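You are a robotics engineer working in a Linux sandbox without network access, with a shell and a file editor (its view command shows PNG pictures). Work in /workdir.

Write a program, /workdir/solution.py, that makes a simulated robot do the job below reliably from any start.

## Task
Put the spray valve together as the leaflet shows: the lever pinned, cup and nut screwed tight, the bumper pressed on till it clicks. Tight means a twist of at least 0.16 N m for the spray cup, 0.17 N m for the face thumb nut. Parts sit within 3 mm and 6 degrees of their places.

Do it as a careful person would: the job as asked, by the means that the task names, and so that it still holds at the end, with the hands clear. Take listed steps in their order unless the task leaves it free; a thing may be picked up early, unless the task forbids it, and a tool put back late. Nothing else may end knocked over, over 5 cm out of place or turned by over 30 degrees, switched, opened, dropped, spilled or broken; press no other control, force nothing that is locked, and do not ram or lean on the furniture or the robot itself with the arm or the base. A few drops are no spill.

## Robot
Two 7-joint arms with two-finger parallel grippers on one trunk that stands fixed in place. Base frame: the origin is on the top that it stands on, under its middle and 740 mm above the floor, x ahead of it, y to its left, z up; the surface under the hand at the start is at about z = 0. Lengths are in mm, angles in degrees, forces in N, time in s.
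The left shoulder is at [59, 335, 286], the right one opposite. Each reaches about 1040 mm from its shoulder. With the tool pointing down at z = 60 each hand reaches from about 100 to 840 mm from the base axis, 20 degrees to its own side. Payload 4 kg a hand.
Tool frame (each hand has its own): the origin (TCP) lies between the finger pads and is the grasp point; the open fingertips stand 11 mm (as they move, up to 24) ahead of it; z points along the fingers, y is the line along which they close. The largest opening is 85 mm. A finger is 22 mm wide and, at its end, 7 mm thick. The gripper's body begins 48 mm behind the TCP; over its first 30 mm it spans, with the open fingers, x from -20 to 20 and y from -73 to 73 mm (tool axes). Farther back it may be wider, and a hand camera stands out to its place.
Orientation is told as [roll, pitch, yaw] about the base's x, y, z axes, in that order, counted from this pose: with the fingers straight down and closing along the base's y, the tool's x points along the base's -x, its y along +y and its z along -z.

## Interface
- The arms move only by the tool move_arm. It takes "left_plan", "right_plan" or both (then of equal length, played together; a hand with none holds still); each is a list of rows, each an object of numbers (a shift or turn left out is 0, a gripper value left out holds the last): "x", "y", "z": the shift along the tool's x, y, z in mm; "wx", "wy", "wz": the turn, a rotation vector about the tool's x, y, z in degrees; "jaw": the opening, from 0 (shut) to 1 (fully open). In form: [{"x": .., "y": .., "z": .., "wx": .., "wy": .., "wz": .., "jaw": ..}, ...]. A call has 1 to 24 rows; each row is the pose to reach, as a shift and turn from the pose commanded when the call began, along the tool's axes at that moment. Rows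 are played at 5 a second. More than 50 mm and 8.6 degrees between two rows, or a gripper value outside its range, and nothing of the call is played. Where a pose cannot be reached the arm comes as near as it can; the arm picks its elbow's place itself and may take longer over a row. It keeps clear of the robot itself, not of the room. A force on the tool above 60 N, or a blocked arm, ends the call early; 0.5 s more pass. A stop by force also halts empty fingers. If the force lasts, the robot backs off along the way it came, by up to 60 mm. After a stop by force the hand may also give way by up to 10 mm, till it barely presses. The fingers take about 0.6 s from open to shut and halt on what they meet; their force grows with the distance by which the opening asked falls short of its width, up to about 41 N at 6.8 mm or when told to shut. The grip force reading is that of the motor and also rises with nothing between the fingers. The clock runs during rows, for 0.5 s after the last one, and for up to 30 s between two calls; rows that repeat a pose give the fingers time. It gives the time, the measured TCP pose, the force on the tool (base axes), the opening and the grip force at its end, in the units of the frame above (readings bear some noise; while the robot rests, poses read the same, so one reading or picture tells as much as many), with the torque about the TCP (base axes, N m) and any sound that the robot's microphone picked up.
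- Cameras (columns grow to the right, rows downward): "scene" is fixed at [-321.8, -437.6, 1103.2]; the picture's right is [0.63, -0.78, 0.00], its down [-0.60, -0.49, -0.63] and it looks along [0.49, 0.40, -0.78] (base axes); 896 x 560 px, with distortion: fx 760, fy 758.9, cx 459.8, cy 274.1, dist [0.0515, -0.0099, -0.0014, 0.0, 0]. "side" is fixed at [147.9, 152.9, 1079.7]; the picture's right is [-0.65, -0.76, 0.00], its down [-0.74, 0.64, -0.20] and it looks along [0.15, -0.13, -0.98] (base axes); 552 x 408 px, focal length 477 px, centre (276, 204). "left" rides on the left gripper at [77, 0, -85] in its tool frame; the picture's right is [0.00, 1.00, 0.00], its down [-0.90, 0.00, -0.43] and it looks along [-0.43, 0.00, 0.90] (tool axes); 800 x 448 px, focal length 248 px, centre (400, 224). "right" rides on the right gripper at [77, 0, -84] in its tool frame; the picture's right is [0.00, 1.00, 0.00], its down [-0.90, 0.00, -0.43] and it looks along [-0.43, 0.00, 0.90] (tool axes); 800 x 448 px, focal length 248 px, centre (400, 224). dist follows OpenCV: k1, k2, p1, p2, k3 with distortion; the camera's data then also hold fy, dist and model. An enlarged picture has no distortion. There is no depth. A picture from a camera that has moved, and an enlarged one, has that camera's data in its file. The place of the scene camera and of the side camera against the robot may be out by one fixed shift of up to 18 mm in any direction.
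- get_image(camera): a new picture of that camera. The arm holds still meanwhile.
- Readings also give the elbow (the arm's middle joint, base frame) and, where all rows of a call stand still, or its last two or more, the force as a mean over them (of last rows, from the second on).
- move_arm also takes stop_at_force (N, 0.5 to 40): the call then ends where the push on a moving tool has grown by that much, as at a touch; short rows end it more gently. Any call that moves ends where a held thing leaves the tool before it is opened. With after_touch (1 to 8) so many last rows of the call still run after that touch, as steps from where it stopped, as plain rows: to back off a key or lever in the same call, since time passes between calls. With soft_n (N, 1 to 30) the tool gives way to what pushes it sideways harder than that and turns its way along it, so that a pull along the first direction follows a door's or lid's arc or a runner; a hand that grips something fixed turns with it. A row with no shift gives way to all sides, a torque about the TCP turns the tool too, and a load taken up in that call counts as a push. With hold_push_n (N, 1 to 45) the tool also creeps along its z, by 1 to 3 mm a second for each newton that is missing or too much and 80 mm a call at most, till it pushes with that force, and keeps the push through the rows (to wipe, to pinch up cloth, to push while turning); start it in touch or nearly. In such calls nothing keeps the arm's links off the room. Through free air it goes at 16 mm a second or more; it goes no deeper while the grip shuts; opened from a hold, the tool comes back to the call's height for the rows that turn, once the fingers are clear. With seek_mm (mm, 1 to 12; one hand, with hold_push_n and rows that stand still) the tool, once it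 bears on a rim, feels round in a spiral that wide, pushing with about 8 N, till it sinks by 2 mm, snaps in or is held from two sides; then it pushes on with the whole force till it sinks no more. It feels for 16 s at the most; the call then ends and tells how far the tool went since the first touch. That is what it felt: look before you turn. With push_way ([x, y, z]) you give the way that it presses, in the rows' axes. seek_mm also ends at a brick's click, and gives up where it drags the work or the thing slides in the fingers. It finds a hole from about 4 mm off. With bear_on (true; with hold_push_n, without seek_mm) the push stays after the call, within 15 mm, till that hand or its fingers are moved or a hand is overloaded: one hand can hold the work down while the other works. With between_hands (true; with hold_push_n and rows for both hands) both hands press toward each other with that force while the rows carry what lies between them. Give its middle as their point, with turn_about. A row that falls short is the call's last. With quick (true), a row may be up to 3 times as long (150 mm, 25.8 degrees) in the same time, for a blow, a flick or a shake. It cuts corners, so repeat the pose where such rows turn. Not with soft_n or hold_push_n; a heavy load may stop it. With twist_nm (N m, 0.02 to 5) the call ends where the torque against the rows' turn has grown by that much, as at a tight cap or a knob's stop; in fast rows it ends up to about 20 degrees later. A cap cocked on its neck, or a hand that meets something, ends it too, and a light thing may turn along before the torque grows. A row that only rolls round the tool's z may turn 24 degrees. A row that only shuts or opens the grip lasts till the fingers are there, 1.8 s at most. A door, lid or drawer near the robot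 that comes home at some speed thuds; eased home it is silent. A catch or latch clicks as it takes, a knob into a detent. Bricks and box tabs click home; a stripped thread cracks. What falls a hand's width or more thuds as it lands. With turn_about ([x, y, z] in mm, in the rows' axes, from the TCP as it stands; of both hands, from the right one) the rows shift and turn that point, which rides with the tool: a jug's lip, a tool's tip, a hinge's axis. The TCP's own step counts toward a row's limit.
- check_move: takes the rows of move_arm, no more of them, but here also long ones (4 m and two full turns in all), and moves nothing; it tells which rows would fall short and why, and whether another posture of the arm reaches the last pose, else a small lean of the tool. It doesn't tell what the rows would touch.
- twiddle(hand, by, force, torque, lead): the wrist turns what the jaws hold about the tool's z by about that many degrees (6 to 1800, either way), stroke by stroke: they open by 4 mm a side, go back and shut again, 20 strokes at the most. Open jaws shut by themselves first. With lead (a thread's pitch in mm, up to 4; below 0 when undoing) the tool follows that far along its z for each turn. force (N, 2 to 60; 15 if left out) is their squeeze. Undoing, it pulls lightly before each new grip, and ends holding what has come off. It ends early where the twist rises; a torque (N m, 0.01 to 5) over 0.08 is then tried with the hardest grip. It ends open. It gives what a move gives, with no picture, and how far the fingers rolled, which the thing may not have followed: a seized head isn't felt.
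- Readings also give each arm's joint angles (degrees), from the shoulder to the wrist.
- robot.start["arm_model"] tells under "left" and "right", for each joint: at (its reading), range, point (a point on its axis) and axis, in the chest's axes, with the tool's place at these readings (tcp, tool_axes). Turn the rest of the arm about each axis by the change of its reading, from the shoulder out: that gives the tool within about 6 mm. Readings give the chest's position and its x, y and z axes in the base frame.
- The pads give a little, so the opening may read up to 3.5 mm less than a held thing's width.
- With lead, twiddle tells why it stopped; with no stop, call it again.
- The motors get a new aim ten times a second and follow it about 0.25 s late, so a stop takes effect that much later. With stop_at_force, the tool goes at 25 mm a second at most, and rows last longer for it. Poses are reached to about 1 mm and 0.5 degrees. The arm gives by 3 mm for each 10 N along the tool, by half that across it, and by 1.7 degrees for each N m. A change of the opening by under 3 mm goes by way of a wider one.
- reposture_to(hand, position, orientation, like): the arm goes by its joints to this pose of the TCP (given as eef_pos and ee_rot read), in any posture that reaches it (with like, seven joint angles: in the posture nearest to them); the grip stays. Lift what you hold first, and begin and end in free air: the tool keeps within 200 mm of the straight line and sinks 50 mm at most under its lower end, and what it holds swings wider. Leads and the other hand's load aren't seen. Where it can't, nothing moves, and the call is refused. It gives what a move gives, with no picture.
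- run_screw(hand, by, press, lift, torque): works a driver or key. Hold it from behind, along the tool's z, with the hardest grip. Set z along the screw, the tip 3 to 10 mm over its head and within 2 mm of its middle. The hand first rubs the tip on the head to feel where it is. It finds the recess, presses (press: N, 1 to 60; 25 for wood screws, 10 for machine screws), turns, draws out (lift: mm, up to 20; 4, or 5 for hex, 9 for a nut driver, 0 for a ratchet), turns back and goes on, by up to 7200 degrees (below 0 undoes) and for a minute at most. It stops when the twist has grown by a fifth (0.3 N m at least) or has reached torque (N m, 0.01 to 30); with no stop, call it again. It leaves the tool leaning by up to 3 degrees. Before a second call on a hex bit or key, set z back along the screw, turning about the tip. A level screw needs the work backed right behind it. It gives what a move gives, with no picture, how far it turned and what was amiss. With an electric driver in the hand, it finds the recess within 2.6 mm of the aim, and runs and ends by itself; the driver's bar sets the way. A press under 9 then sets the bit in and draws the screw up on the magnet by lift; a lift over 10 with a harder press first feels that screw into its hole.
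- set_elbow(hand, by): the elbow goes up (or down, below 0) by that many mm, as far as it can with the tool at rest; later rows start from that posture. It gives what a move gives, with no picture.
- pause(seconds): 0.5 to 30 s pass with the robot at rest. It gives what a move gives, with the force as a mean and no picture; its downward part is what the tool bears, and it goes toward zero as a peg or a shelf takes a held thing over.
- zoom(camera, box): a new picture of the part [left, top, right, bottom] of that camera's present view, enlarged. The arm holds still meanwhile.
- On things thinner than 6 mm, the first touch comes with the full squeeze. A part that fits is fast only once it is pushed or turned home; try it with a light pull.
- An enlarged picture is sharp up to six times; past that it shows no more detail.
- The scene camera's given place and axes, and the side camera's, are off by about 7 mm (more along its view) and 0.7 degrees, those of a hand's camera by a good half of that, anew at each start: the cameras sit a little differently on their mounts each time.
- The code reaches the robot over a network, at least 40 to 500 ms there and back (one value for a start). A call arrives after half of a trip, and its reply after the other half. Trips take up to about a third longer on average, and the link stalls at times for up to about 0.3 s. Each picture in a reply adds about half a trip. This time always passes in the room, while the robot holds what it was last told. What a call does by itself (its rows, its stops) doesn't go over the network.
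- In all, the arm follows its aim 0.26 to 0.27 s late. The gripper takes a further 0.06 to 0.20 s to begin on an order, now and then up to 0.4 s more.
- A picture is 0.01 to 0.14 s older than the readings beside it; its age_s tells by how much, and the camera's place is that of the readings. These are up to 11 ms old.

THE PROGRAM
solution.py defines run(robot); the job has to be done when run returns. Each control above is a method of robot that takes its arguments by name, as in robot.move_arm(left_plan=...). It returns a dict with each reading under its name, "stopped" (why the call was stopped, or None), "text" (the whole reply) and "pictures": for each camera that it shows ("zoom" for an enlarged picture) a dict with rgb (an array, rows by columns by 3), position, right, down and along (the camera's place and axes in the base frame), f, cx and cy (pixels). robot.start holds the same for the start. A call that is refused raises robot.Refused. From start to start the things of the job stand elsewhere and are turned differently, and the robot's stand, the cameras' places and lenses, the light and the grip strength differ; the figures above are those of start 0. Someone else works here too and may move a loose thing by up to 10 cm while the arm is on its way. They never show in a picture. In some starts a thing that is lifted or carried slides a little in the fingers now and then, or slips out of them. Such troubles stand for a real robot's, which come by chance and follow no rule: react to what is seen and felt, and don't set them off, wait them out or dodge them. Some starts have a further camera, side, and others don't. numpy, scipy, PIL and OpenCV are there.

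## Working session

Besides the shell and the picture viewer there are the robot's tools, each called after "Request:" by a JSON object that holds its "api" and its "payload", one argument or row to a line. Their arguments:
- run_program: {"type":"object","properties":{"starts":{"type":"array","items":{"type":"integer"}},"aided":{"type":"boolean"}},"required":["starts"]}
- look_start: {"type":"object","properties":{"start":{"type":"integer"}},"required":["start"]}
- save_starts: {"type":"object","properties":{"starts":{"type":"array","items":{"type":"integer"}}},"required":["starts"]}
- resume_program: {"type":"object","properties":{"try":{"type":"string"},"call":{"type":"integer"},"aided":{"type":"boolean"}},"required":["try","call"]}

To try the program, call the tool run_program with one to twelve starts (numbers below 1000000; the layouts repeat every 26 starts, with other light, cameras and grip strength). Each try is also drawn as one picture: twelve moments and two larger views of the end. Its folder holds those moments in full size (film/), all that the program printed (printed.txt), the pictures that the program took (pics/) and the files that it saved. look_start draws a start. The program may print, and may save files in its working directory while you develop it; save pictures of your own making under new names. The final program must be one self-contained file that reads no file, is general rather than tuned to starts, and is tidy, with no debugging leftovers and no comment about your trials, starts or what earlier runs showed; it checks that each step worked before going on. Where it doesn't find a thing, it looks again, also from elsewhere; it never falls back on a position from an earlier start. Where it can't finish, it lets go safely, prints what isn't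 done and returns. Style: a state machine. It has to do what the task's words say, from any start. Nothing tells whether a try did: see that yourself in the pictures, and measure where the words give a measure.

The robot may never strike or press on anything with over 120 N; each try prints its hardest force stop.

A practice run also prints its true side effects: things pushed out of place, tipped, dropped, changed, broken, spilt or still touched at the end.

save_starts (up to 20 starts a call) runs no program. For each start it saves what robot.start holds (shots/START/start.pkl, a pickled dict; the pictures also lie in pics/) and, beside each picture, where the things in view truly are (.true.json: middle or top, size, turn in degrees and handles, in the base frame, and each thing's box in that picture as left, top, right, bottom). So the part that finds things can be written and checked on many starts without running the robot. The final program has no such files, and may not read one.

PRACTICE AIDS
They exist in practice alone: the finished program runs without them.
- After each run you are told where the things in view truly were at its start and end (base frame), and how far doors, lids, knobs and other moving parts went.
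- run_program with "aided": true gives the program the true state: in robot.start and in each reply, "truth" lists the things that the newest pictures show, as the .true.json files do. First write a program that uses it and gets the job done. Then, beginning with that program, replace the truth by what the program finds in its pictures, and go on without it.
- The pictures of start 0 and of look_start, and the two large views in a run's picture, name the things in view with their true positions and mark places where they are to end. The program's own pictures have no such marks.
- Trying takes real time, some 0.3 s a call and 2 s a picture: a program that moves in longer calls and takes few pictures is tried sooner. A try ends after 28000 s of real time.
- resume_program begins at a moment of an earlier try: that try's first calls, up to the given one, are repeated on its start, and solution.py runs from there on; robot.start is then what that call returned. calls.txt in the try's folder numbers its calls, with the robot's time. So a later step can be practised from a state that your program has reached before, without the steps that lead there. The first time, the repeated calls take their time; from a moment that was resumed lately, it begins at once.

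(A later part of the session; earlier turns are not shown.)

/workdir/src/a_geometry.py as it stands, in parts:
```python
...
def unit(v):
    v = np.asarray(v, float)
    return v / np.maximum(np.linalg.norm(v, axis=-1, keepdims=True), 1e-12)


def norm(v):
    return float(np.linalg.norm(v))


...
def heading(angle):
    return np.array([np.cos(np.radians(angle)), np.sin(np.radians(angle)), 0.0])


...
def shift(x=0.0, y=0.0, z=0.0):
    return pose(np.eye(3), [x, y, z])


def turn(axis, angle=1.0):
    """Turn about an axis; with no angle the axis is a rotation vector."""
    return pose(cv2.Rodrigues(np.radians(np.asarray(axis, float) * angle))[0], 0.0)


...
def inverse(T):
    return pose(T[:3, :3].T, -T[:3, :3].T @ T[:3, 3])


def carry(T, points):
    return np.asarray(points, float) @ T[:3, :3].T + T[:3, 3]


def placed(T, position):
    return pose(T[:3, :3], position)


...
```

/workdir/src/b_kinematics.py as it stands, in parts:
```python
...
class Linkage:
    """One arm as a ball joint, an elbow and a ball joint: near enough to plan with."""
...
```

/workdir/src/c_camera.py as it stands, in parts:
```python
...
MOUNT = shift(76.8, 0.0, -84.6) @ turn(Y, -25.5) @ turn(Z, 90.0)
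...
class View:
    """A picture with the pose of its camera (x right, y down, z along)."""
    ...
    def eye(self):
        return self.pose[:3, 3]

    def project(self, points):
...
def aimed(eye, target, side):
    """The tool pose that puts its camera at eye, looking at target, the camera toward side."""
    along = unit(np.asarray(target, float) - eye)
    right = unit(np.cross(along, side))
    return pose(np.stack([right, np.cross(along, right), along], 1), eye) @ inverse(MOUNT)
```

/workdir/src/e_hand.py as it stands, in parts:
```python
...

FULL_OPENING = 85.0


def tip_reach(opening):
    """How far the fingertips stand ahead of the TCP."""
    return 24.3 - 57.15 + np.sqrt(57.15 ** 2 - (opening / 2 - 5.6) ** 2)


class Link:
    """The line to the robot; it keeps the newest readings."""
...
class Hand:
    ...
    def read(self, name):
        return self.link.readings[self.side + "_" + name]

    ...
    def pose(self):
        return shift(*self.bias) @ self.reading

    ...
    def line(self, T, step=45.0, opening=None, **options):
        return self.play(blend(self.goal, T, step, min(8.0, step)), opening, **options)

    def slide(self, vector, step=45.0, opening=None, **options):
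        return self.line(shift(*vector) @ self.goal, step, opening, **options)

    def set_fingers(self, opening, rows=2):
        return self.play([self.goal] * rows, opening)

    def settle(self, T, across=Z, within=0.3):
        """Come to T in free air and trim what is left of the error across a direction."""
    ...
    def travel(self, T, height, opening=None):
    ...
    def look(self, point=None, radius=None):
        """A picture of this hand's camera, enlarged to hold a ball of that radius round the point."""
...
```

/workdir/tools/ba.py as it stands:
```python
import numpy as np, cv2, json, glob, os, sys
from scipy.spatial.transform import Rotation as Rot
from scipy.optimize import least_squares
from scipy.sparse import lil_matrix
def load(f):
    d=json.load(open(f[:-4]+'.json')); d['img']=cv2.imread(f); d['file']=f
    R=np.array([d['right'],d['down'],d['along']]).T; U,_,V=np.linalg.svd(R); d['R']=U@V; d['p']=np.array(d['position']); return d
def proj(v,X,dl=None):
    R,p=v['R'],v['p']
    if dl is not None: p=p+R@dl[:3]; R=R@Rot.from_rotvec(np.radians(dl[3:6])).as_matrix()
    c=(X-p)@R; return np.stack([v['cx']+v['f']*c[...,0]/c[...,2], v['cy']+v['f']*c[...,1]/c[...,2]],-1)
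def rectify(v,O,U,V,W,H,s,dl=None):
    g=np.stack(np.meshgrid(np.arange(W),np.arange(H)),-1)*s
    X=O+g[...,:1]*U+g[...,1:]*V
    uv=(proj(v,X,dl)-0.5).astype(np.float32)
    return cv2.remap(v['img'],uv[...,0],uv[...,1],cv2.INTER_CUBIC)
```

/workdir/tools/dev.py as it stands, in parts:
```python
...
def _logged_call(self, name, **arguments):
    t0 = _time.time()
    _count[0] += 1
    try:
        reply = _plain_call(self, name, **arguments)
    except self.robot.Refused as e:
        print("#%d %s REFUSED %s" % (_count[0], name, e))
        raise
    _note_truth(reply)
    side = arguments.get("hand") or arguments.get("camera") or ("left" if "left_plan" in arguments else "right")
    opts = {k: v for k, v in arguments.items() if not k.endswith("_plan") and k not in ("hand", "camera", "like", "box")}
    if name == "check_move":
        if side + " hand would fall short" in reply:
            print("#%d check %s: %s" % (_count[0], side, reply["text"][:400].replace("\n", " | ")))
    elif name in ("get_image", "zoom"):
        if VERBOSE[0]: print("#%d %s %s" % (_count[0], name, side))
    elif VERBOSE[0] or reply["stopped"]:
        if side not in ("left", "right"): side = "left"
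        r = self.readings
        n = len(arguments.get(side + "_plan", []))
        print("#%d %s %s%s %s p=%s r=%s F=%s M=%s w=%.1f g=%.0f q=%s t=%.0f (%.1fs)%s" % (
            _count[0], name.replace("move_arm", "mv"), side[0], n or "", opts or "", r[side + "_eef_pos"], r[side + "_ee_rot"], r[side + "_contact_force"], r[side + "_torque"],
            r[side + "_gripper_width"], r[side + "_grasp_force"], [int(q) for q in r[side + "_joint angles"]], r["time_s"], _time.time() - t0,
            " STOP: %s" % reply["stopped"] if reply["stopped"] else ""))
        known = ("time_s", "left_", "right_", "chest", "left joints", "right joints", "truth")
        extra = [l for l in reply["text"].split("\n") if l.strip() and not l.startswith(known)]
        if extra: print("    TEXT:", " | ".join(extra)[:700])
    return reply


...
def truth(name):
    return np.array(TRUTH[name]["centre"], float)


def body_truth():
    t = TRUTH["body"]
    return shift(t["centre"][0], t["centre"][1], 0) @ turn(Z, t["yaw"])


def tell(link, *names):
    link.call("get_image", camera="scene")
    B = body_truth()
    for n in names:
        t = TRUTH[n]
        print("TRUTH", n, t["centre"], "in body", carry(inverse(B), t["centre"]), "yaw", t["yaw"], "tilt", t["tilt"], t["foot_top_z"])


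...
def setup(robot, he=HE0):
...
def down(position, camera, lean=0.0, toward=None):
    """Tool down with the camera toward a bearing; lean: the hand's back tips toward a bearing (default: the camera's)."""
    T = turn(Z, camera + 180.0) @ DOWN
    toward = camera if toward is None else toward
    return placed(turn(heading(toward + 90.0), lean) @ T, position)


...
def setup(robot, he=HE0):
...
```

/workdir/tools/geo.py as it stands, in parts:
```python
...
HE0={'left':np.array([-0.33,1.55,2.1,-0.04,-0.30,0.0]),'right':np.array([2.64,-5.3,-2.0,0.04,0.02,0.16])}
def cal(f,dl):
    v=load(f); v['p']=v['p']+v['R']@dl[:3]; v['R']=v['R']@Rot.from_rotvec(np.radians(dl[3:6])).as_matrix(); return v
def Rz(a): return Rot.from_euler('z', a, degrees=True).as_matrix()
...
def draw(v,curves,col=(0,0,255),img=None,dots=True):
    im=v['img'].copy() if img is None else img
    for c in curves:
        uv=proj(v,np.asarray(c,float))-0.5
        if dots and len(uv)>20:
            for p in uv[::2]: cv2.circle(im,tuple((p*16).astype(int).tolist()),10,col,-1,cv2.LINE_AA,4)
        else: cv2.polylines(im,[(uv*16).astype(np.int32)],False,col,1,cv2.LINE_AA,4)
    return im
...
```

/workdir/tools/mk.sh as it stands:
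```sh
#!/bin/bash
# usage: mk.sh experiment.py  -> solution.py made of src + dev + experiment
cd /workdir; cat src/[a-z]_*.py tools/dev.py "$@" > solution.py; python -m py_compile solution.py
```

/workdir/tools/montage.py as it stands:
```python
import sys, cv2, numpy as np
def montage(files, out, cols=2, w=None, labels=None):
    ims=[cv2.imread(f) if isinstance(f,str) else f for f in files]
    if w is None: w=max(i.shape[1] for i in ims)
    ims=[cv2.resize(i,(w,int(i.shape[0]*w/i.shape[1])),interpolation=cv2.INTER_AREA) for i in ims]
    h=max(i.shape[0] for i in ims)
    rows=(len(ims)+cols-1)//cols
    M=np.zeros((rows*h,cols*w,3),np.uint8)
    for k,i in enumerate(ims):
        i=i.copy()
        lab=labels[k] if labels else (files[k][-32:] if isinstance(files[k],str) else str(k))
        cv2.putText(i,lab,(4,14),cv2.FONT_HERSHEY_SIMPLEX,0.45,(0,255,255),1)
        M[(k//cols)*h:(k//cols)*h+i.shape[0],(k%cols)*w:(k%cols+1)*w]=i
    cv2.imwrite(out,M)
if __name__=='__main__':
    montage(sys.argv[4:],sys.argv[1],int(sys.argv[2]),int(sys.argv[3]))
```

View /workdir/tmp/m.png

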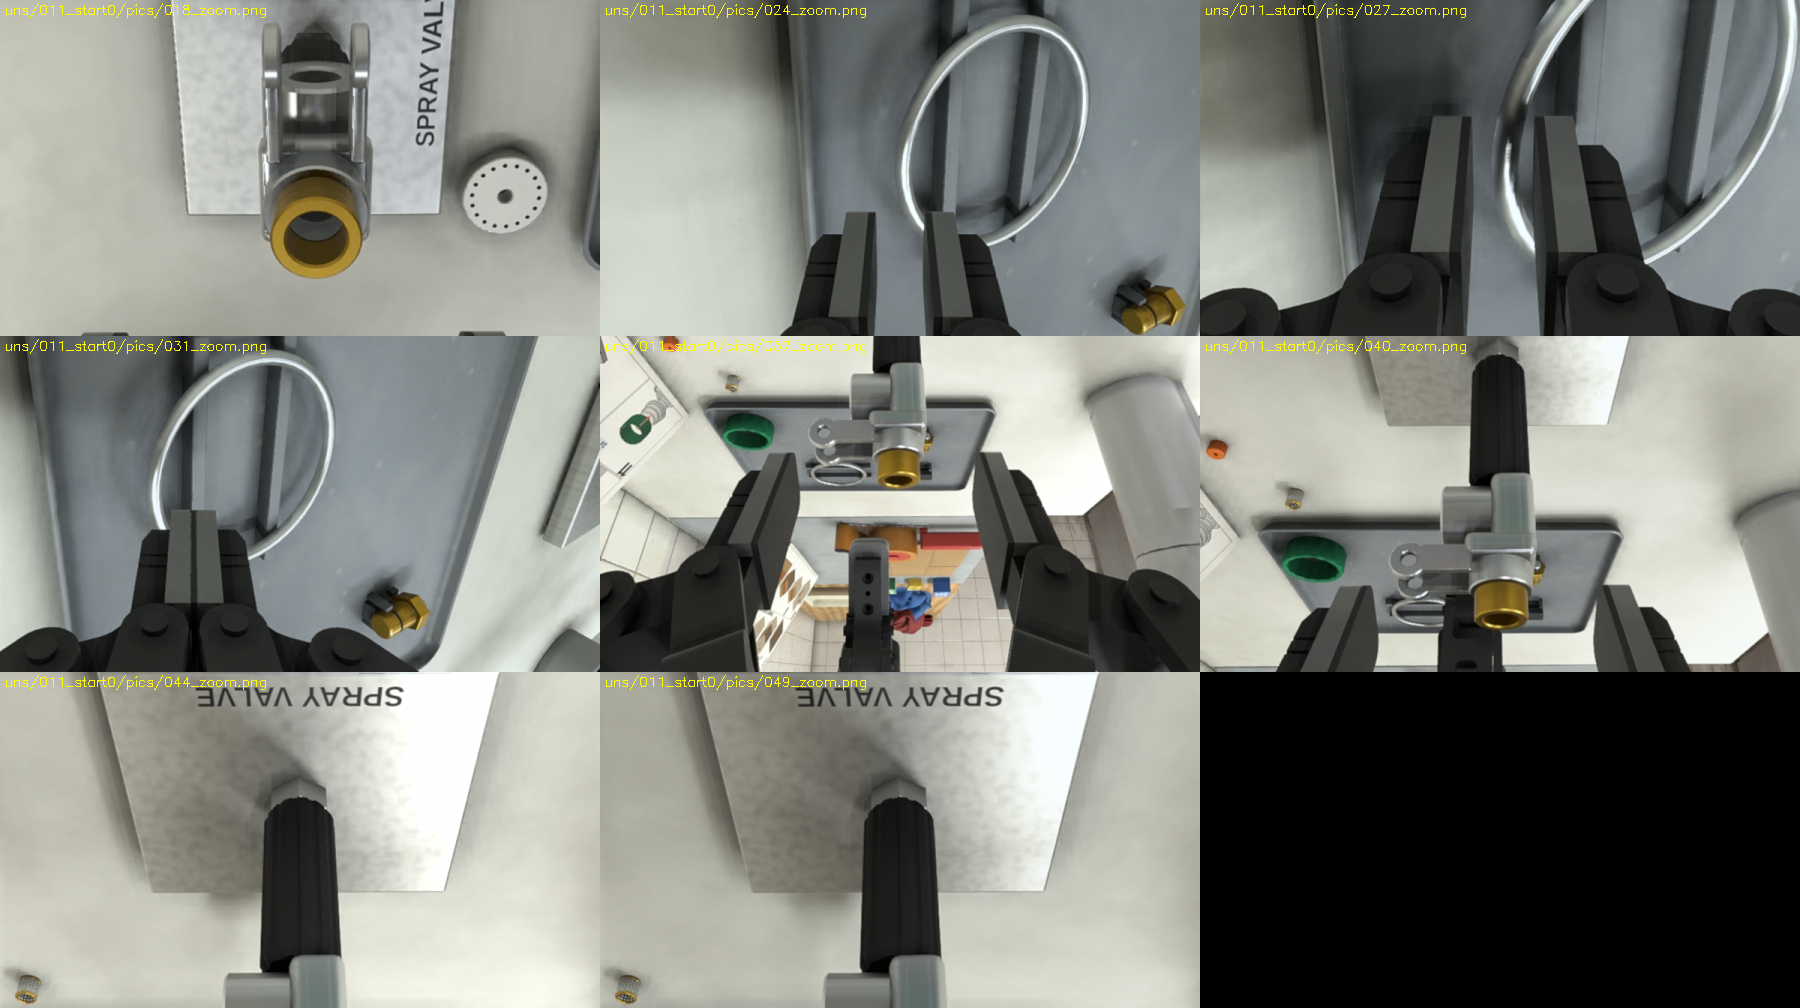

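```bash
cd /workdir; tail -22 runs/006_start0/printed.txt | cut -c1-260; sed -n 5,14p runs/011_start0/calls.txt; cat > tmp/t.py <<'E'
import sys; sys.path.insert(0,'/workdir/tools')
from geo import *
ims=[]
v=cal('runs/011_start0/pics/044_zoom.png',HE0['right'])
for z in (12,14,16,18):
    pts=np.array([[-75,-60,z],[75,-60,z],[75,60,z],[-75,60,z],[-75,-60,z]])+[329.3,126.3,0]
    ims.append(draw(v,[pts]))
v=cal('runs/004_start0/pics/034_zoom.png',HE0['left'])
for z in (12,16):
    pts=np.array([[-75,-60,z],[75,-60,z],[75,60,z],[-75,60,z],[-75,-60,z]])@Rz(163).T+[420.8,144.2,0]
    ims.append(draw(v,[pts,pts*[1,1,0]]))
montage(ims,'tmp/m.png',2,800)
E
python tmp/t.py
```

```text
go left [361. 144. 170.] err [-1.   0.3  0.9] [-0.14  0.01 -0.4 ] F [-0.5, 0.3, -24.9] w 29.9 40.4 t 50.8 q [7.3, 19.3, -30.8, 114.6, 12.8, 49.3, 92.3]
time_s: 53.9
left_eef_pos: [360.1, 144.8, 150.7]
left_ee_rot: [0.0, 0.0, 42.5]
left_contact_force: [-3.2, 4.6, -8.8]
left_torque: [-0.11, 0.15, -0.23]
left_gripper_width: 29.9
left_grasp_force: 40.8
left_joint angles: [9.6, 21.1, -28.1, 116.5, 13.8, 45.6, 91.6]
left_elbow: [206.8, 309.4, 675.9]
right_eef_pos: [424.2, -331.9, 350.5]
right_ee_rot: [0.0, 0.0, 0.0]
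right_contact_force: [1.1, 0.3, 0.0]
right_torque: [-0.01, -0.02, 0.0]
right_gripper_width: 85.4
right_grasp_force: 0.0
right_joint angles: [-40.4, 11.9, -49.2, 89.5, 9.0, 82.8, 170.8]
right_elbow: [115.2, -390.2, 698.8]
left joints allow a turn about the tool's z of: [150.0, -360.0]
chest position: [-0.1, -0.1, 285.7]
chest axes: [[1.0, 0.0, -0.0001], [0.0, 1.0, -0.0001], [0.0001, 0.0001, 1.0]]
go left [361. 144. 300.] err [ 0.5 -2.2 -5.2] [ 0.   0.  -0.1] F [-0.3, 0.0, -0.3] w 85.3 0.1 t 57.7 q [5.0, 9.9, -31.5, 99.6, 5.4, 72.0, 99.3]
5 7.7 s move_arm
6 9.5 s move_arm
7 11.4 s move_arm
8 11.4 s check_move
9 17.5 s move_arm
10 19.3 s move_arm
11 21.6 s move_arm
12 22.9 s move_arm
13 22.9 s get_image
14 23.0 s zoom
```

View /workdir/tmp/m.png

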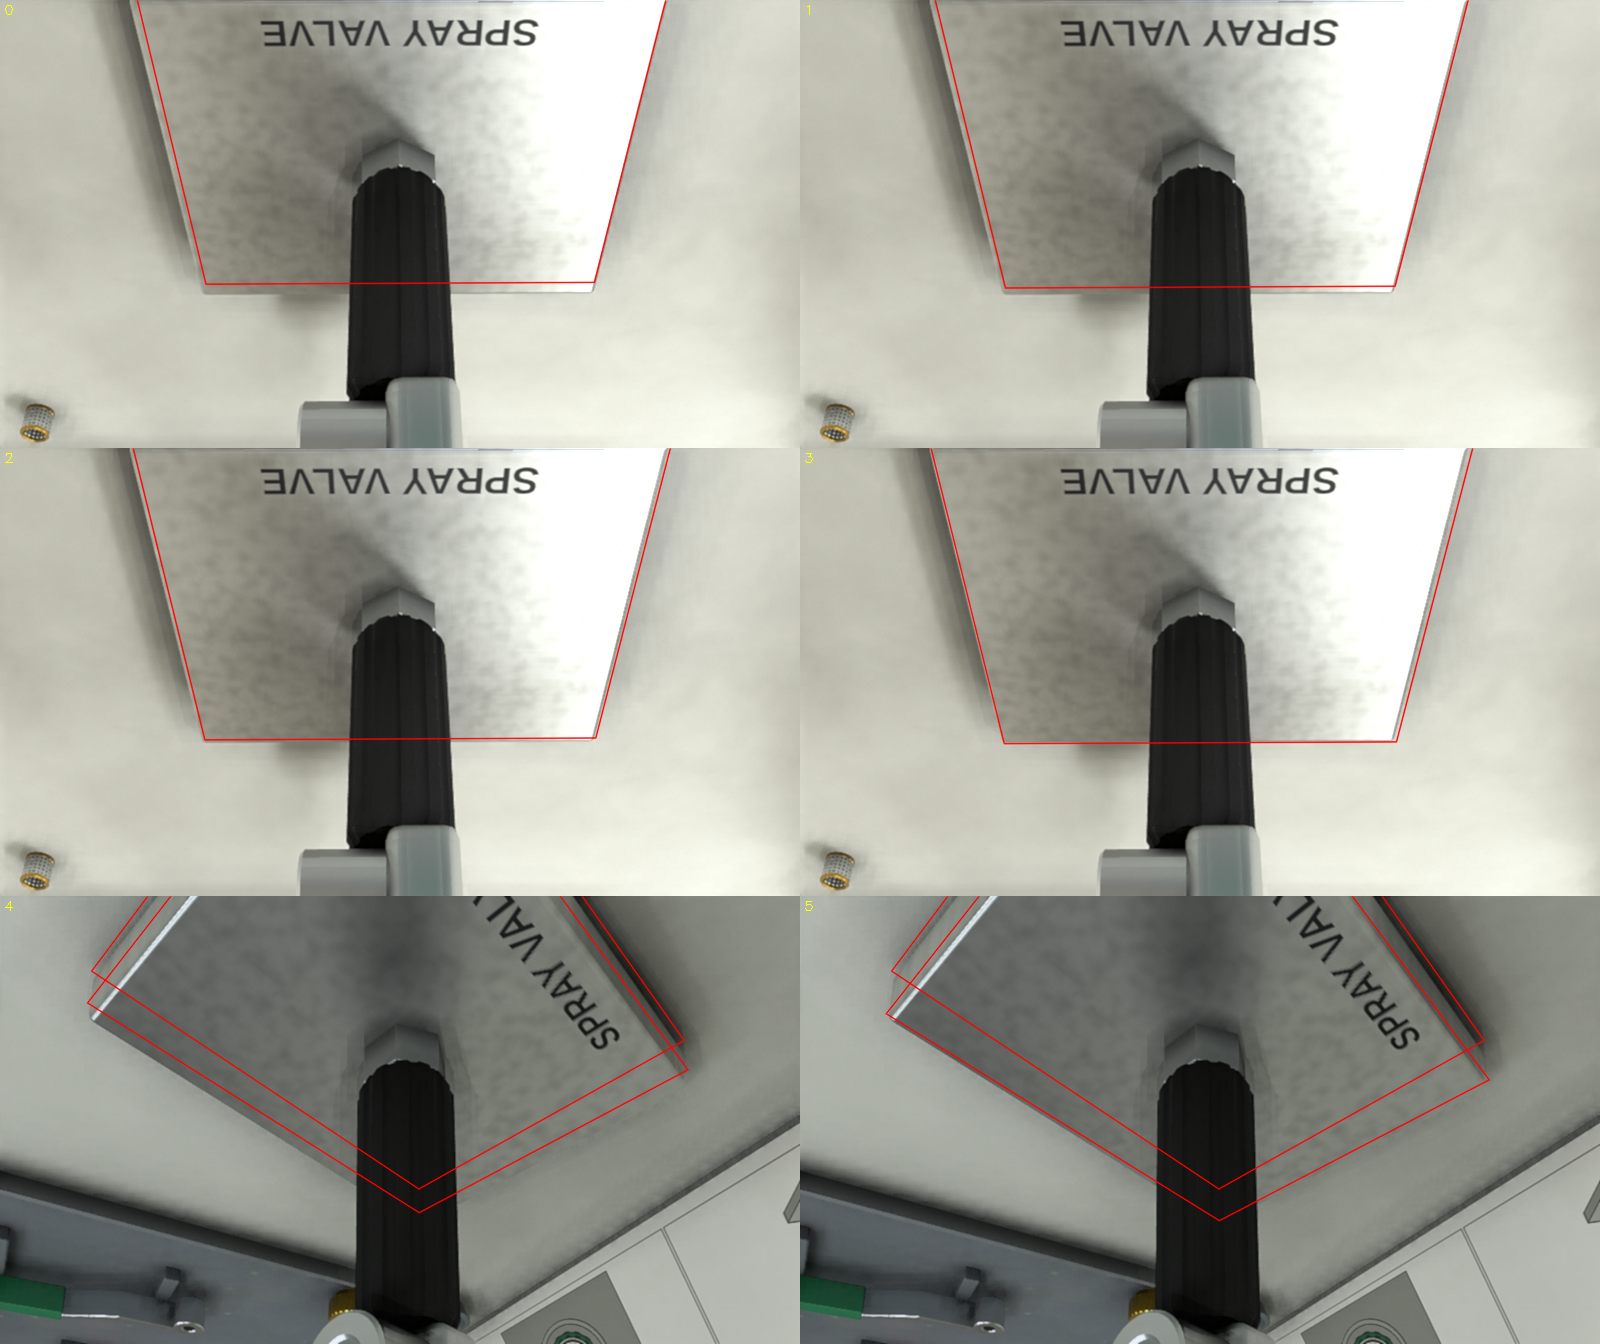

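```bash
cd /workdir
cat > src/d_room.py <<'E'


# --------------------------------------------------------------- clearance

def tip_reach(opening):
    """How far the fingertips stand ahead of the TCP."""
    return 24.3 - 57.15 + np.sqrt(57.15 ** 2 - (opening / 2 - 5.6) ** 2)


def spaced(corners, spacing):
    corners = np.asarray(corners, float)
    return np.vstack([np.linspace(a, b, int(norm(b - a) / spacing) + 2) for a, b in zip(corners, corners[1:])])


def box_skin(low, high, spacing=9.0):
    axes = [np.linspace(a, b, int((b - a) / spacing) + 2) for a, b in zip(low, high)]
    points = np.stack(np.meshgrid(*axes), -1).reshape(-1, 3)
    return points[np.any((points == low) | (points == high), 1)]


def tube_skin(radius, first, last, spacing=14.0):
    return np.array([radius * heading(a) + z * Z for z in np.arange(first, last, spacing) for a in range(0, 360, 18)])


HAND_BACK = np.vstack([
    box_skin([-30, -42, -100], [30, 42, -66]), tube_skin(40, -170, -95), tube_skin(47, -355, -170, 20.0),
    box_skin([-55, -15, -120], [-32, 15, -84]), box_skin([63, -17, -114], [97, 17, -82]),
    box_skin([32, -46, -166], [78, 46, -138], 14.0)])


def hand_skin(opening):
    """Points on the hand's surface, in the tool frame."""
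    inner, tip = opening / 2, tip_reach(opening)
    spread = opening / FULL_OPENING
    finger = spaced([(inner, tip - 37), (inner, tip), (inner + 8.5, tip), (inner + 8.5, tip - 6),
                     (inner + 13, tip - 10), (inner + 14, tip - 30)], 3.0)
    links = spaced([(inner + 1, tip - 40), (inner + 18, tip - 37), (inner + 33, tip - 49),
                    (63 + 12 * spread, -60 - 22 * spread), (56 + 14 * spread, -72 - 22 * spread), (40, -92)], 5.0)
    palm = spaced([(0, -48), (inner + 1, min(tip - 40, -48))], 6.0)
    half = [(x, y, z) for outline, xs in ((finger, np.linspace(-11, 11, 5)), (links, np.linspace(-19, 19, 5)),
                                          (palm, (-19, 0, 19))) for x in xs for y, z in outline]
    return np.vstack([half, np.array(half) * [1, -1, 1], HAND_BACK])


class Solid:
    """A box (three half sizes) or an upright cylinder (radius and half height) round a pose."""

    def __init__(self, T, *half):
        self.inverse, self.half = inverse(T), np.array(half, float)

    def distance(self, points):
        local = np.abs(carry(self.inverse, points))
        if len(self.half) == 2:
            local = np.stack([np.hypot(local[:, 0], local[:, 1]), local[:, 2]], 1)
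        beyond = local - self.half
        return np.linalg.norm(np.maximum(beyond, 0), axis=1) + np.minimum(beyond.max(1), 0)


def block(T, low, high):
    low, high = np.array(low, float), np.array(high, float)
    return Solid(T @ shift(*(low + high) / 2), *(high - low) / 2)


def post(T, radius, bottom, top):
    return Solid(T @ shift(z=(bottom + top) / 2), radius, (top - bottom) / 2)


def clearance(points, solids):
    return min([float(s.distance(points).min()) for s in solids], default=1e3)
E
python - <<'E'
import re
s=open('/workdir/src/e_hand.py').read()
s=s.replace('''FULL_OPENING = 85.0


def tip_reach(opening):
    """How far the fingertips stand ahead of the TCP."""
    return 24.3 - 57.15 + np.sqrt(57.15 ** 2 - (opening / 2 - 5.6) ** 2)


''','')
open('/workdir/src/e_hand.py','w').write(s)
s=open('/workdir/src/d_room.py').read()
s=s.replace('def tip_reach(opening):','FULL_OPENING = 85.0\n\n\ndef tip_reach(opening):',1)
open('/workdir/src/d_room.py','w').write(s)
s=open('/workdir/tools/dev.py').read()
s=s.replace('"right joints", "truth")','"right joints", "truth", "stops so far", "stopped in")')
s=s.replace('" STOP: %s" % reply["stopped"] if','" STOP: %s" % reply["stopped"].split("; the commanded")[0][:150] if')
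open('/workdir/tools/dev.py','w').write(s)
E
cat > tools/L.py <<'E'
import glob,pickle,json,sys,os
sys.path.insert(0,'/workdir/tools')
exec(''.join(open(f).read() for f in sorted(glob.glob('/workdir/src/[a-z]_*.py')))+open('/workdir/tools/dev.py').read())
from montage import montage
_d=pickle.load(open('/workdir/shots/0/start.pkl','rb'))
LK={h:Linkage(_d['arm_model'][h],np.array(_d['chest position']),h) for h in('left','right')}
def he(v): return placed(turn(np.array(v[3:])),v[:3])
def loadview(f,corr=np.eye(4)):
    d=json.load(open(f[:-4]+'.json')); d['rgb']=cv2.imread(f)[...,::-1]; v=View(d,corr); v.tool=v.given@inverse(MOUNT); v.file=f; return v
def dots(v,pts,col=(0,0,255),img=None,r=10):
    im=v.rgb[...,::-1].copy() if img is None else img
    for p in v.project(pts).reshape(-1,2):
        if np.all(np.abs(p)<5000): cv2.circle(im,tuple((p*16).round().astype(int).tolist()),r,col,-1,cv2.LINE_AA,4)
    return im
E
cat > tmp/t.py <<'E'
exec(open('tools/L.py').read())
def body(B):
    return [block(B,[-75,-60,0],[75,60,16]),post(B,16,16,114),block(B,[-15,-15,114],[15,15,156]),block(B,[0,-15,116],[25,15,146]),block(B,[15,-12.5,150],[44,12.5,164]),post(B,14,156,180)]
B=np.eye(4); S=body(B)[1:]
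skin=hand_skin(10); print(len(skin))
for psi in (40,45,50,55):
  for phi in (0,8,15):
    out=[]
    for g in (90,120,150,180,210):
      for sg in (1,-1):
        # ring frame: grip at +y side, hand leans toward -x*sg
        P=turn(X,-phi)@down([0,0,0],0 if sg>0 else 180,psi,180 if sg>0 else 0)
        corner=carry(P,[-11,0,24.3]); P=placed(P,np.array([0,39.5,-9.5])-corner+[0,corner[1]-carry(P,[-11+7,0,24.3-7])[1],0])
        P=turn(Z,g-90)@P
        c=min(clearance(carry(shift(x,0,z)@P,skin),S) for x,z in [(14,z) for z in range(200,104,-10)]+[(14*(z-26)/74,z) for z in range(100,25,-8)]+[(0,26)])
        out.append('%5.1f'%c)
    print(psi,phi,' '.join(out))
E
python tmp/t.py
```

```text
1584
40 0 -13.9  -7.6 -13.2  -7.6 -12.7  -8.3 -12.5 -12.5  -8.3 -12.7
40 8 -11.0  -7.0 -13.4  -5.6 -14.0  -6.9 -10.4 -10.4  -6.9 -14.0
40 15  -6.2  -6.6  -9.5  -0.2  -9.9  -5.4  -8.4  -8.4  -5.4  -9.9
45 0 -13.5  -6.5 -13.9  -5.0 -14.4  -8.2 -10.0 -10.0  -8.2 -14.4
45 8  -9.0  -6.9 -11.7  -2.3 -11.0  -6.9  -7.9  -7.9  -6.9 -11.0
45 15  -4.5  -4.7  -8.5   1.4  -8.0  -5.6  -7.6  -7.6  -5.6  -8.0
50 0 -10.7  -6.6 -12.7  -3.7 -11.5  -8.0  -8.5  -8.5  -8.0 -11.5
50 8  -6.9  -5.3  -8.9   0.6  -9.2  -6.4  -7.3  -7.3  -6.4  -9.2
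50 15  -3.4  -3.9  -5.9   2.4  -7.4  -5.6  -7.3  -7.3  -5.6  -7.4
55 0  -8.5  -4.0  -9.1  -1.2  -8.4  -8.1  -8.3  -8.3  -8.1  -8.4
55 8  -6.1  -4.7  -6.4   2.3  -7.6  -6.3  -7.3  -7.3  -6.3  -7.6
55 15  -2.0  -0.9  -3.6   3.5  -7.2  -5.2  -6.8  -6.8  -5.2  -7.2
```

```bash
cd /workdir
cat > tmp/t.py <<'E'
exec(open('tools/L.py').read())
def body(B):
    return [block(B,[-75,-60,0],[75,60,16]),post(B,15,16,114),block(B,[-15,-15,114],[15,15,156]),block(B,[0,-15,116],[25,15,146]),block(B,[15,-12.5,150],[44,12.5,164]),post(B,14,156,180)]
B=np.eye(4); S=body(B)[1:]
skin=hand_skin(8); skin=skin[skin[:,2]>-170]
ring=np.array([39.5*heading(a) for a in range(0,360,6)])
offs=[(x,y) for x in range(-21,22,3) for y in range(-21,22,3)]
Z_=[200,185,170,160,150,140,125,110,95,80,60,45]
rc={(z,o):clearance(ring+[o[0],o[1],z],S)-2.5 for z in Z_ for o in offs}
for psi,phi in ((0,32),(30,20),(30,28),(40,15),(40,22),(45,10),(45,15),(45,20),(50,15),(20,28)):
    out=[]
    for g in (60,90,120,150,180):
      for sg in (1,-1):
        P=turn(X,-phi)@down([0,0,0],0 if sg>0 else 180,psi,180 if sg>0 else 0)
        a=carry(inverse(P),X); a=unit(a-a[1]*Y)  # wire direction in the pad's plane
        n=np.cross(Y,a); n*=np.sign(n[2])
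        corner=np.array([-11 if psi else 0,0,24.3])
        for depth in np.arange(14,0,-0.25):
            Q=placed(P,[0,39.5,0]-carry(P,corner-n*depth))
            if carry(Q,hand_skin(11))[:,2].min()>-10: break
        P=turn(Z,g-90)@Q; pts=carry(P,skin)
        cs=[]
        for z in Z_:
            good=[o for o in offs if rc[z,o]>2.5]
            good.sort(key=lambda o:-(np.array(o)@heading(g)[:2]))
            cs.append(max(min(rc[z,o]+3,clearance(pts+[o[0],o[1],z],S)) for o in good[:14]))
        out.append('%5.1f/%4.1f'%(min(cs),clearance(pts+[0,0,26],S)))
    print(psi,phi,'depth %.1f'%depth,' '.join(out))
E
python tmp/t.py
```

```text
0 32 depth 3.0   5.7/ 5.6   5.7/ 5.6   6.5/12.3   6.5/12.3   3.2/ 9.7   3.2/ 9.7  -1.3/ 9.7  -1.3/ 9.7   0.3/12.3   0.3/12.3
30 20 depth 5.5   4.3/ 0.6  -3.0/-7.0   6.5/-1.5   6.5/-6.9   4.7/ 1.2   2.9/ 0.6  -2.6/ 0.6  -2.1/ 1.2  -1.1/-1.5  -1.1/-1.5
30 28 depth 3.8   6.6/11.7   5.7/-0.1   6.5/ 8.6   6.5/ 6.1   6.5/ 7.6   5.8/11.7  -1.9/11.7  -1.6/ 7.6  -0.3/ 8.6  -0.3/ 8.6
40 15 depth 6.5   4.6/ 3.5  -4.2/ 1.2   6.5/ 3.5   3.5/ 3.5   2.0/ 3.5   3.6/ 1.3  -3.1/ 3.5  -2.4/ 3.5  -1.8/ 3.5  -1.8/ 3.5
40 22 depth 5.0   6.3/10.2   0.6/ 4.8   6.5/ 9.0   6.5/ 2.4   4.3/10.5   5.7/10.1  -2.8/10.2  -2.0/10.5  -1.0/ 9.0  -1.0/ 9.0
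45 10 depth 7.5   4.5/ 2.7  -4.7/ 2.7   6.2/ 2.7  -0.1/ 2.7   0.3/ 2.7   3.4/ 2.7  -3.5/ 2.7  -2.6/ 2.7  -3.5/ 2.7  -3.5/ 2.7
45 15 depth 6.5   5.5/ 6.3  -2.2/ 6.3   6.5/ 6.3   5.3/ 6.3   1.3/ 6.3   4.7/ 6.3  -3.2/ 6.3  -2.3/ 6.3  -2.3/ 6.3  -2.3/ 6.3
45 20 depth 5.5   6.7/10.1  -0.0/ 9.7   6.5/10.1   6.5/ 9.3   2.6/10.1   5.8/10.1  -3.1/10.1  -2.0/10.1  -1.1/10.1  -1.1/10.1
50 15 depth 6.5   6.5/ 9.3  -1.6/ 9.3   6.5/ 9.3   6.0/ 9.3   0.4/ 9.3   5.7/ 9.3  -3.3/ 9.3  -2.5/ 9.3  -2.7/ 9.3  -2.7/ 9.3
20 28 depth 3.8   5.2/ 6.5   5.7/-0.6   6.5/ 7.3   6.5/ 5.4   6.5/ 4.2   3.3/ 6.5  -1.8/ 6.5  -1.6/ 4.2  -0.3/ 7.3  -0.3/ 7.3
```

```bash
cd /workdir
cat > exp/e2.py <<'E'

def run(robot):
    link, L, R = setup(robot)
    tell(link, "body")
    B2 = body_truth()
    c = truth("ring")
    P = down([0, 0, 0], 0, 15, 90)
    grip = np.array([c[0], c[1] + 39.0, 14.5])
    P = placed(P, grip - P[:3, 2] * (24.3 - 6))
    L.travel(P @ shift(z=-40), 250, 11)
    L.settle(P @ shift(z=-10), P[:3, 2])
    L.line(P @ shift(z=3), 3, stop_at_force=3)
    L.line(L.goal @ shift(z=-0.5))
    L.look(grip, 30)
    L.set_fingers(0, 1)
    held = inverse(L.pose) @ shift(c[0], c[1], 14.5)
    L.slide([0, 0, 30], 10)
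    L.look(carry(L.pose @ held, [0, 0, 0]), 50)
    def at(x, y, z, tilt):
        return B2 @ shift(x, y, z) @ turn(Z, -20) @ shift(y=39.5) @ turn(X, -tilt) @ shift(y=-39.5) @ inverse(held)
    L.travel(at(14.5, 0, 195, 0), 260)
    R.travel(aimed(carry(B2, [-150, -150, 230]), carry(B2, [0, 0, 120]), -Z), 330, 85)
    R.look(carry(B2, [0, 0, 190]), 70)
    tell(link, "ring")
    L.line(at(14.5, 0, 150, 10), 15, stop_at_force=6)
    R.look(carry(B2, [0, 0, 150]), 70)
    L.line(at(10, 6, 125, 17), 15, stop_at_force=6)
    L.line(at(5, 12, 95, 17), 15, stop_at_force=6)
    R.look(carry(B2, [0, 0, 120]), 70)
    L.line(at(0, 0, 40, 17), 15, stop_at_force=6)
    L.line(at(0, 0, 20, 17), 5, stop_at_force=4)
    R.look(carry(B2, [0, 0, 40]), 70)
    tell(link, "ring")
    L.slide([0, 0, 2.5])
    L.set_fingers(10, 3)
    L.line(L.goal @ shift(z=-15), 4)
    R.look(carry(B2, [0, 0, 40]), 70)
    tell(link, "ring", "body")
    L.line(L.goal @ shift(z=-80))
E
tools/mk.sh exp/e2.py; sed -n 12,22p runs/011_start0/calls.txt
```

```text
12 22.9 s move_arm
13 22.9 s get_image
14 23.0 s zoom
15 23.1 s check_move
16 26.1 s move_arm
17 26.2 s check_move
18 31.1 s move_arm
19 31.2 s zoom
20 32.4 s move_arm
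21 33.4 s move_arm
22 33.5 s zoom
```

Request:
{"api": "resume_program", "payload": {
  "try": "011_start0",
  "call": 16,
  "aided": true
}}

```text
start 0: the program ran to its end; ended at 67 s after 38 calls; force stops 0; side effects: none; picture: runs/012_start0/film.png
truly, at the start (base frame, mm): spray valve body middle [421.0, 144.0, 90.0], turned 163.0 degrees; hold-open ring middle [414.0, 519.0, 15.0], turned -91.0 degrees; valve cartridge middle [291.0, 403.0, 19.0], turned -1.0 degrees; squeeze lever middle [358.0, -79.0, 20.0], turned -90.0 degrees; pivot pin middle [299.0, 510.0, 18.0], turned -91.0 degrees; mesh strainer middle [502.0, 287.0, 7.0], turned 71.0 degrees; flow restrictor middle [541.0, 225.0, 5.0], turned 80.0 degrees; face gasket middle [380.0, -190.0, 15.0], turned -90.0 degrees; spray face middle [261.0, 35.0, 6.0], turned -53.0 degrees; spray cup middle [274.0, -230.0, 27.0], turned -7.0 degrees; face thumb nut middle [490.0, -33.0, 12.0], turned -107.0 degrees; rubber bumper middle [510.0, 381.0, 15.0], turned -46.0 degrees; spray valve leaflet middle [672.0, 149.0, 133.0], turned -90.0 degrees; grey parts tray middle [390.0, -135.0, 7.0], turned -90.0 degrees; grey parts tray middle [383.0, 459.0, 9.0], turned -91.0 degrees
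truly, at the end (base frame, mm): spray valve body middle [330.0, 126.0, 90.0], turned 0.0 degrees; hold-open ring middle [331.0, 127.0, 125.0], turned -91.0 degrees; valve cartridge middle [291.0, 403.0, 19.0], turned -1.0 degrees; squeeze lever middle [358.0, -79.0, 20.0], turned -90.0 degrees; pivot pin middle [299.0, 510.0, 18.0], turned -91.0 degrees; mesh strainer middle [502.0, 287.0, 7.0], turned 71.0 degrees; flow restrictor middle [541.0, 225.0, 5.0], turned 80.0 degrees; face gasket middle [380.0, -190.0, 15.0], turned -90.0 degrees; spray face middle [261.0, 35.0, 6.0], turned -53.0 degrees; spray cup middle [274.0, -230.0, 27.0], turned -7.0 degrees; face thumb nut middle [490.0, -33.0, 12.0], turned -107.0 degrees; rubber bumper middle [510.0, 381.0, 15.0], turned -46.0 degrees; grey parts tray middle [390.0, -135.0, 7.0], turned -90.0 degrees; grey parts tray middle [383.0, 459.0, 9.0], turned -91.0 degrees; spray valve leaflet middle [672.0, 149.0, 133.0], turned -90.0 degrees
7s)
#19 mv r13  p=[257.9, 56.1, 209.5] r=[-0.1, -36.9, 45.1] F=[-0.1, 0.4, 0.7] M=[0.05, 0.0, -0.01] w=85.3 g=0 q=[88, 8, 14, 132, 68, 16, 87] t=54 (4.4s)
#20 zoom right
#21 get_image scene
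TRUTH ring [345.0, 128.0, 204.0] in body [ 15.   2. 204.] yaw -111.0 tilt 13 [192.0, 216.0]
#22 mv l4 {'stop_at_force': 6} p=[360.5, 169.7, 165.2] r=[24.8, -0.3, 160.0] F=[-0.1, 0.5, 0.1] M=[0.0, 0.01, 0.0] w=6.7 g=40 q=[-10, 21, -21, 118, -22, 48, 26] t=56 (3.4s)
#23 zoom right
#24 mv l2 {'stop_at_force': 6} p=[359.4, 173.3, 149.7] r=[29.3, 0.0, 160.4] F=[2.1, -1.8, -0.8] M=[0.01, -0.02, 0.1] w=6.7 g=40 q=[-15, 25, -22, 120, -26, 46, 33] t=58 (2.3s) STOP: stopped in row 2 (left hand): the force on the tool changed by as much as was asked
#25 mv l3 {'stop_at_force': 6} p=[359.8, 174.2, 145.7] r=[29.5, 0.0, 160.5] F=[-0.2, 0.1, 0.1] M=[0.05, -0.01, 0.0] w=6.7 g=40 q=[-15, 25, -22, 120, -26, 46, 34] t=59 (1.8s) STOP: stopped in row 1 (left hand): the force on the tool changed by as much as was asked
#26 zoom right
#27 mv l7 {'stop_at_force': 6} p=[355.9, 173.9, 131.4] r=[30.7, -0.2, 160.0] F=[-2.6, 0.6, 3.2] M=[-0.21, 0.14, -0.15] w=6.7 g=40 q=[-16, 28, -23, 121, -27, 44, 36] t=61 (2.3s) STOP: stopped in row 2 (left hand): the force on the tool changed by as much as was asked
#28 mv l20 {'stop_at_force': 4} p=[355.8, 173.6, 130.4] r=[31.1, -0.2, 160.1] F=[-1.9, 0.2, 3.9] M=[-0.2, 0.06, -0.13] w=6.7 g=40 q=[-16, 28, -23, 121, -27, 44, 37] t=62 (1.5s) STOP: stopped in row 2 (left hand): the force on the tool changed by as much as was asked
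#29 zoom right
#30 get_image scene
TRUTH ring [343.0, 136.0, 139.0] in body [ 13.  10. 139.] yaw -111.0 tilt 36 [111.0, 167.0]
#31 mv l1  p=[356.3, 173.8, 131.8] r=[30.3, -0.1, 160.3] F=[-1.8, 0.3, 1.8] M=[-0.11, 0.04, -0.16] w=6.7 g=40 q=[-15, 28, -23, 121, -27, 43, 36] t=63 (1.1s)
#32 mv l3  p=[358.1, 174.1, 131.7] r=[30.1, 0.1, 160.5] F=[0.4, 0.0, -0.3] M=[0.02, -0.01, -0.01] w=9.8 g=0 q=[-15, 27, -23, 121, -27, 43, 36] t=64 (1.7s)
#33 mv l4  p=[361.5, 181.1, 144.3] r=[30.1, 0.1, 160.6] F=[-0.8, 0.3, 0.1] M=[0.0, -0.02, 0.0] w=9.8 g=0 q=[-16, 26, -22, 120, -26, 46, 35] t=66 (1.3s)
#34 zoom right
#35 get_image scene
TRUTH ring [331.0, 127.0, 125.0] in body [  1.   1. 125.] yaw -91.0 tilt 63 [73.0, 176.0]
TRUTH body [330.0, 126.0, 90.0] in body [ 0.  0. 90.] yaw 0.0 tilt 0 [0.0, 180.0]
#36 mv l2  p=[373.6, 218.5, 212.3] r=[30.0, 0.2, 160.5] F=[-0.4, 0.1, -0.1] M=[0.0, 0.04, -0.04] w=9.8 g=0 q=[-21, 19, -20, 112, -24, 62, 34] t=67 (0.9s)
```

```bash
cd /workdir; head -22 runs/012_start0/printed.txt | cut -c1-260; python tools/montage.py tmp/m.png 3 600 $(ls runs/012_start0/pics/*_zoom.png | tail -7)
```

```text
#1 get_image scene
TRUTH body [330.0, 126.0, 90.0] in body [ 0.  0. 90.] yaw 0.0 tilt 0 [0.0, 180.0]
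#3 mv l19  p=[412.7, 575.1, 69.5] r=[15.0, -0.3, 180.0] F=[0.4, 0.7, 0.2] M=[0.02, -0.01, 0.0] w=11.1 g=0 q=[-42, 40, 1, 98, -14, 52, 52] t=32 (3.6s)
#4 mv l3  p=[413.8, 566.5, 41.8] r=[15.0, -0.3, 180.0] F=[-0.2, 0.5, -0.1] M=[0.0, 0.0, 0.03] w=11.1 g=0 q=[-41, 43, 0, 100, -15, 48, 53] t=33 (1.1s)
#5 mv l1  p=[413.6, 565.0, 42.0] r=[14.9, -0.3, 180.0] F=[0.0, 0.1, -0.9] M=[-0.02, -0.01, -0.02] w=11.1 g=0 q=[-41, 43, 0, 100, -15, 47, 53] t=34 (1.3s)
#6 mv l1  p=[413.6, 565.3, 42.2] r=[14.9, -0.3, 180.0] F=[0.1, -0.1, 1.2] M=[-0.02, 0.01, 0.0] w=11.1 g=0 q=[-41, 43, 0, 100, -15, 47, 53] t=34 (0.6s)
#7 mv l1  p=[413.6, 565.3, 42.1] r=[14.9, -0.3, 180.0] F=[1.0, 0.2, -0.4] M=[0.03, 0.01, 0.0] w=11.1 g=0 q=[-41, 43, 0, 100, -15, 47, 53] t=35 (0.7s)
#8 mv l1  p=[414.3, 564.3, 42.1] r=[14.9, -0.3, 180.0] F=[1.0, 0.2, -0.5] M=[0.01, 0.01, 0.02] w=11.1 g=0 q=[-41, 43, 0, 100, -15, 47, 53] t=36 (0.7s)
#9 mv l5 {'stop_at_force': 3} p=[413.4, 562.2, 30.1] r=[15.0, -0.3, 180.0] F=[-0.3, -0.3, 2.1] M=[0.0, 0.0, 0.0] w=10.7 g=0 q=[-41, 44, 0, 101, -15, 46, 53] t=37 (1.5s)
#10 mv l1  p=[413.4, 562.2, 30.1] r=[14.9, -0.3, 180.0] F=[-0.5, 0.5, 0.1] M=[0.0, 0.04, -0.02] w=11.2 g=0 q=[-41, 44, 0, 101, -15, 46, 53] t=38 (1.8s)
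#11 zoom left
#12 mv l1  p=[413.4, 562.2, 29.9] r=[14.9, -0.3, 180.0] F=[0.0, -0.1, -0.2] M=[0.01, 0.02, 0.02] w=6.7 g=40 q=[-41, 44, 0, 101, -15, 46, 53] t=39 (2.3s)
#13 mv l3  p=[414.1, 562.8, 60.8] r=[14.9, -0.3, 180.0] F=[0.1, 0.9, -0.6] M=[-0.01, -0.01, 0.01] w=6.7 g=40 q=[-41, 40, 0, 100, -14, 50, 52] t=40 (1.6s)
#14 zoom left
#16 mv l17  p=[359.3, 167.1, 211.7] r=[14.8, -0.3, 160.2] F=[0.1, -0.9, 0.3] M=[0.03, -0.01, -0.03] w=6.7 g=40 q=[-1, 13, -19, 114, -12, 55, 9] t=45 (5.5s)
#18 mv r24  p=[278.8, -28.0, 330.8] r=[23.8, -12.5, -18.7] F=[0.2, -0.5, 1.2] M=[0.01, 0.0, 0.0] w=85.3 g=0 q=[61, -8, 1, 116, 9, 46, 100] t=50 (6.7s)
#19 mv r13  p=[257.9, 56.1, 209.5] r=[-0.1, -36.9, 45.1] F=[-0.1, 0.4, 0.7] M=[0.05, 0.0, -0.01] w=85.3 g=0 q=[88, 8, 14, 132, 68, 16, 87] t=54 (4.4s)
#20 zoom right
#21 get_image scene
TRUTH ring [345.0, 128.0, 204.0] in body [ 15.   2. 204.] yaw -111.0 tilt 13 [192.0, 216.0]
#22 mv l4 {'stop_at_force': 6} p=[360.5, 169.7, 165.2] r=[24.8, -0.3, 160.0] F=[-0.1, 0.5, 0.1] M=[0.0, 0.01, 0.0] w=6.7 g=40 q=[-10, 21, -21, 118, -22, 48, 26] t=56 (3.4s)
#23 zoom right
```

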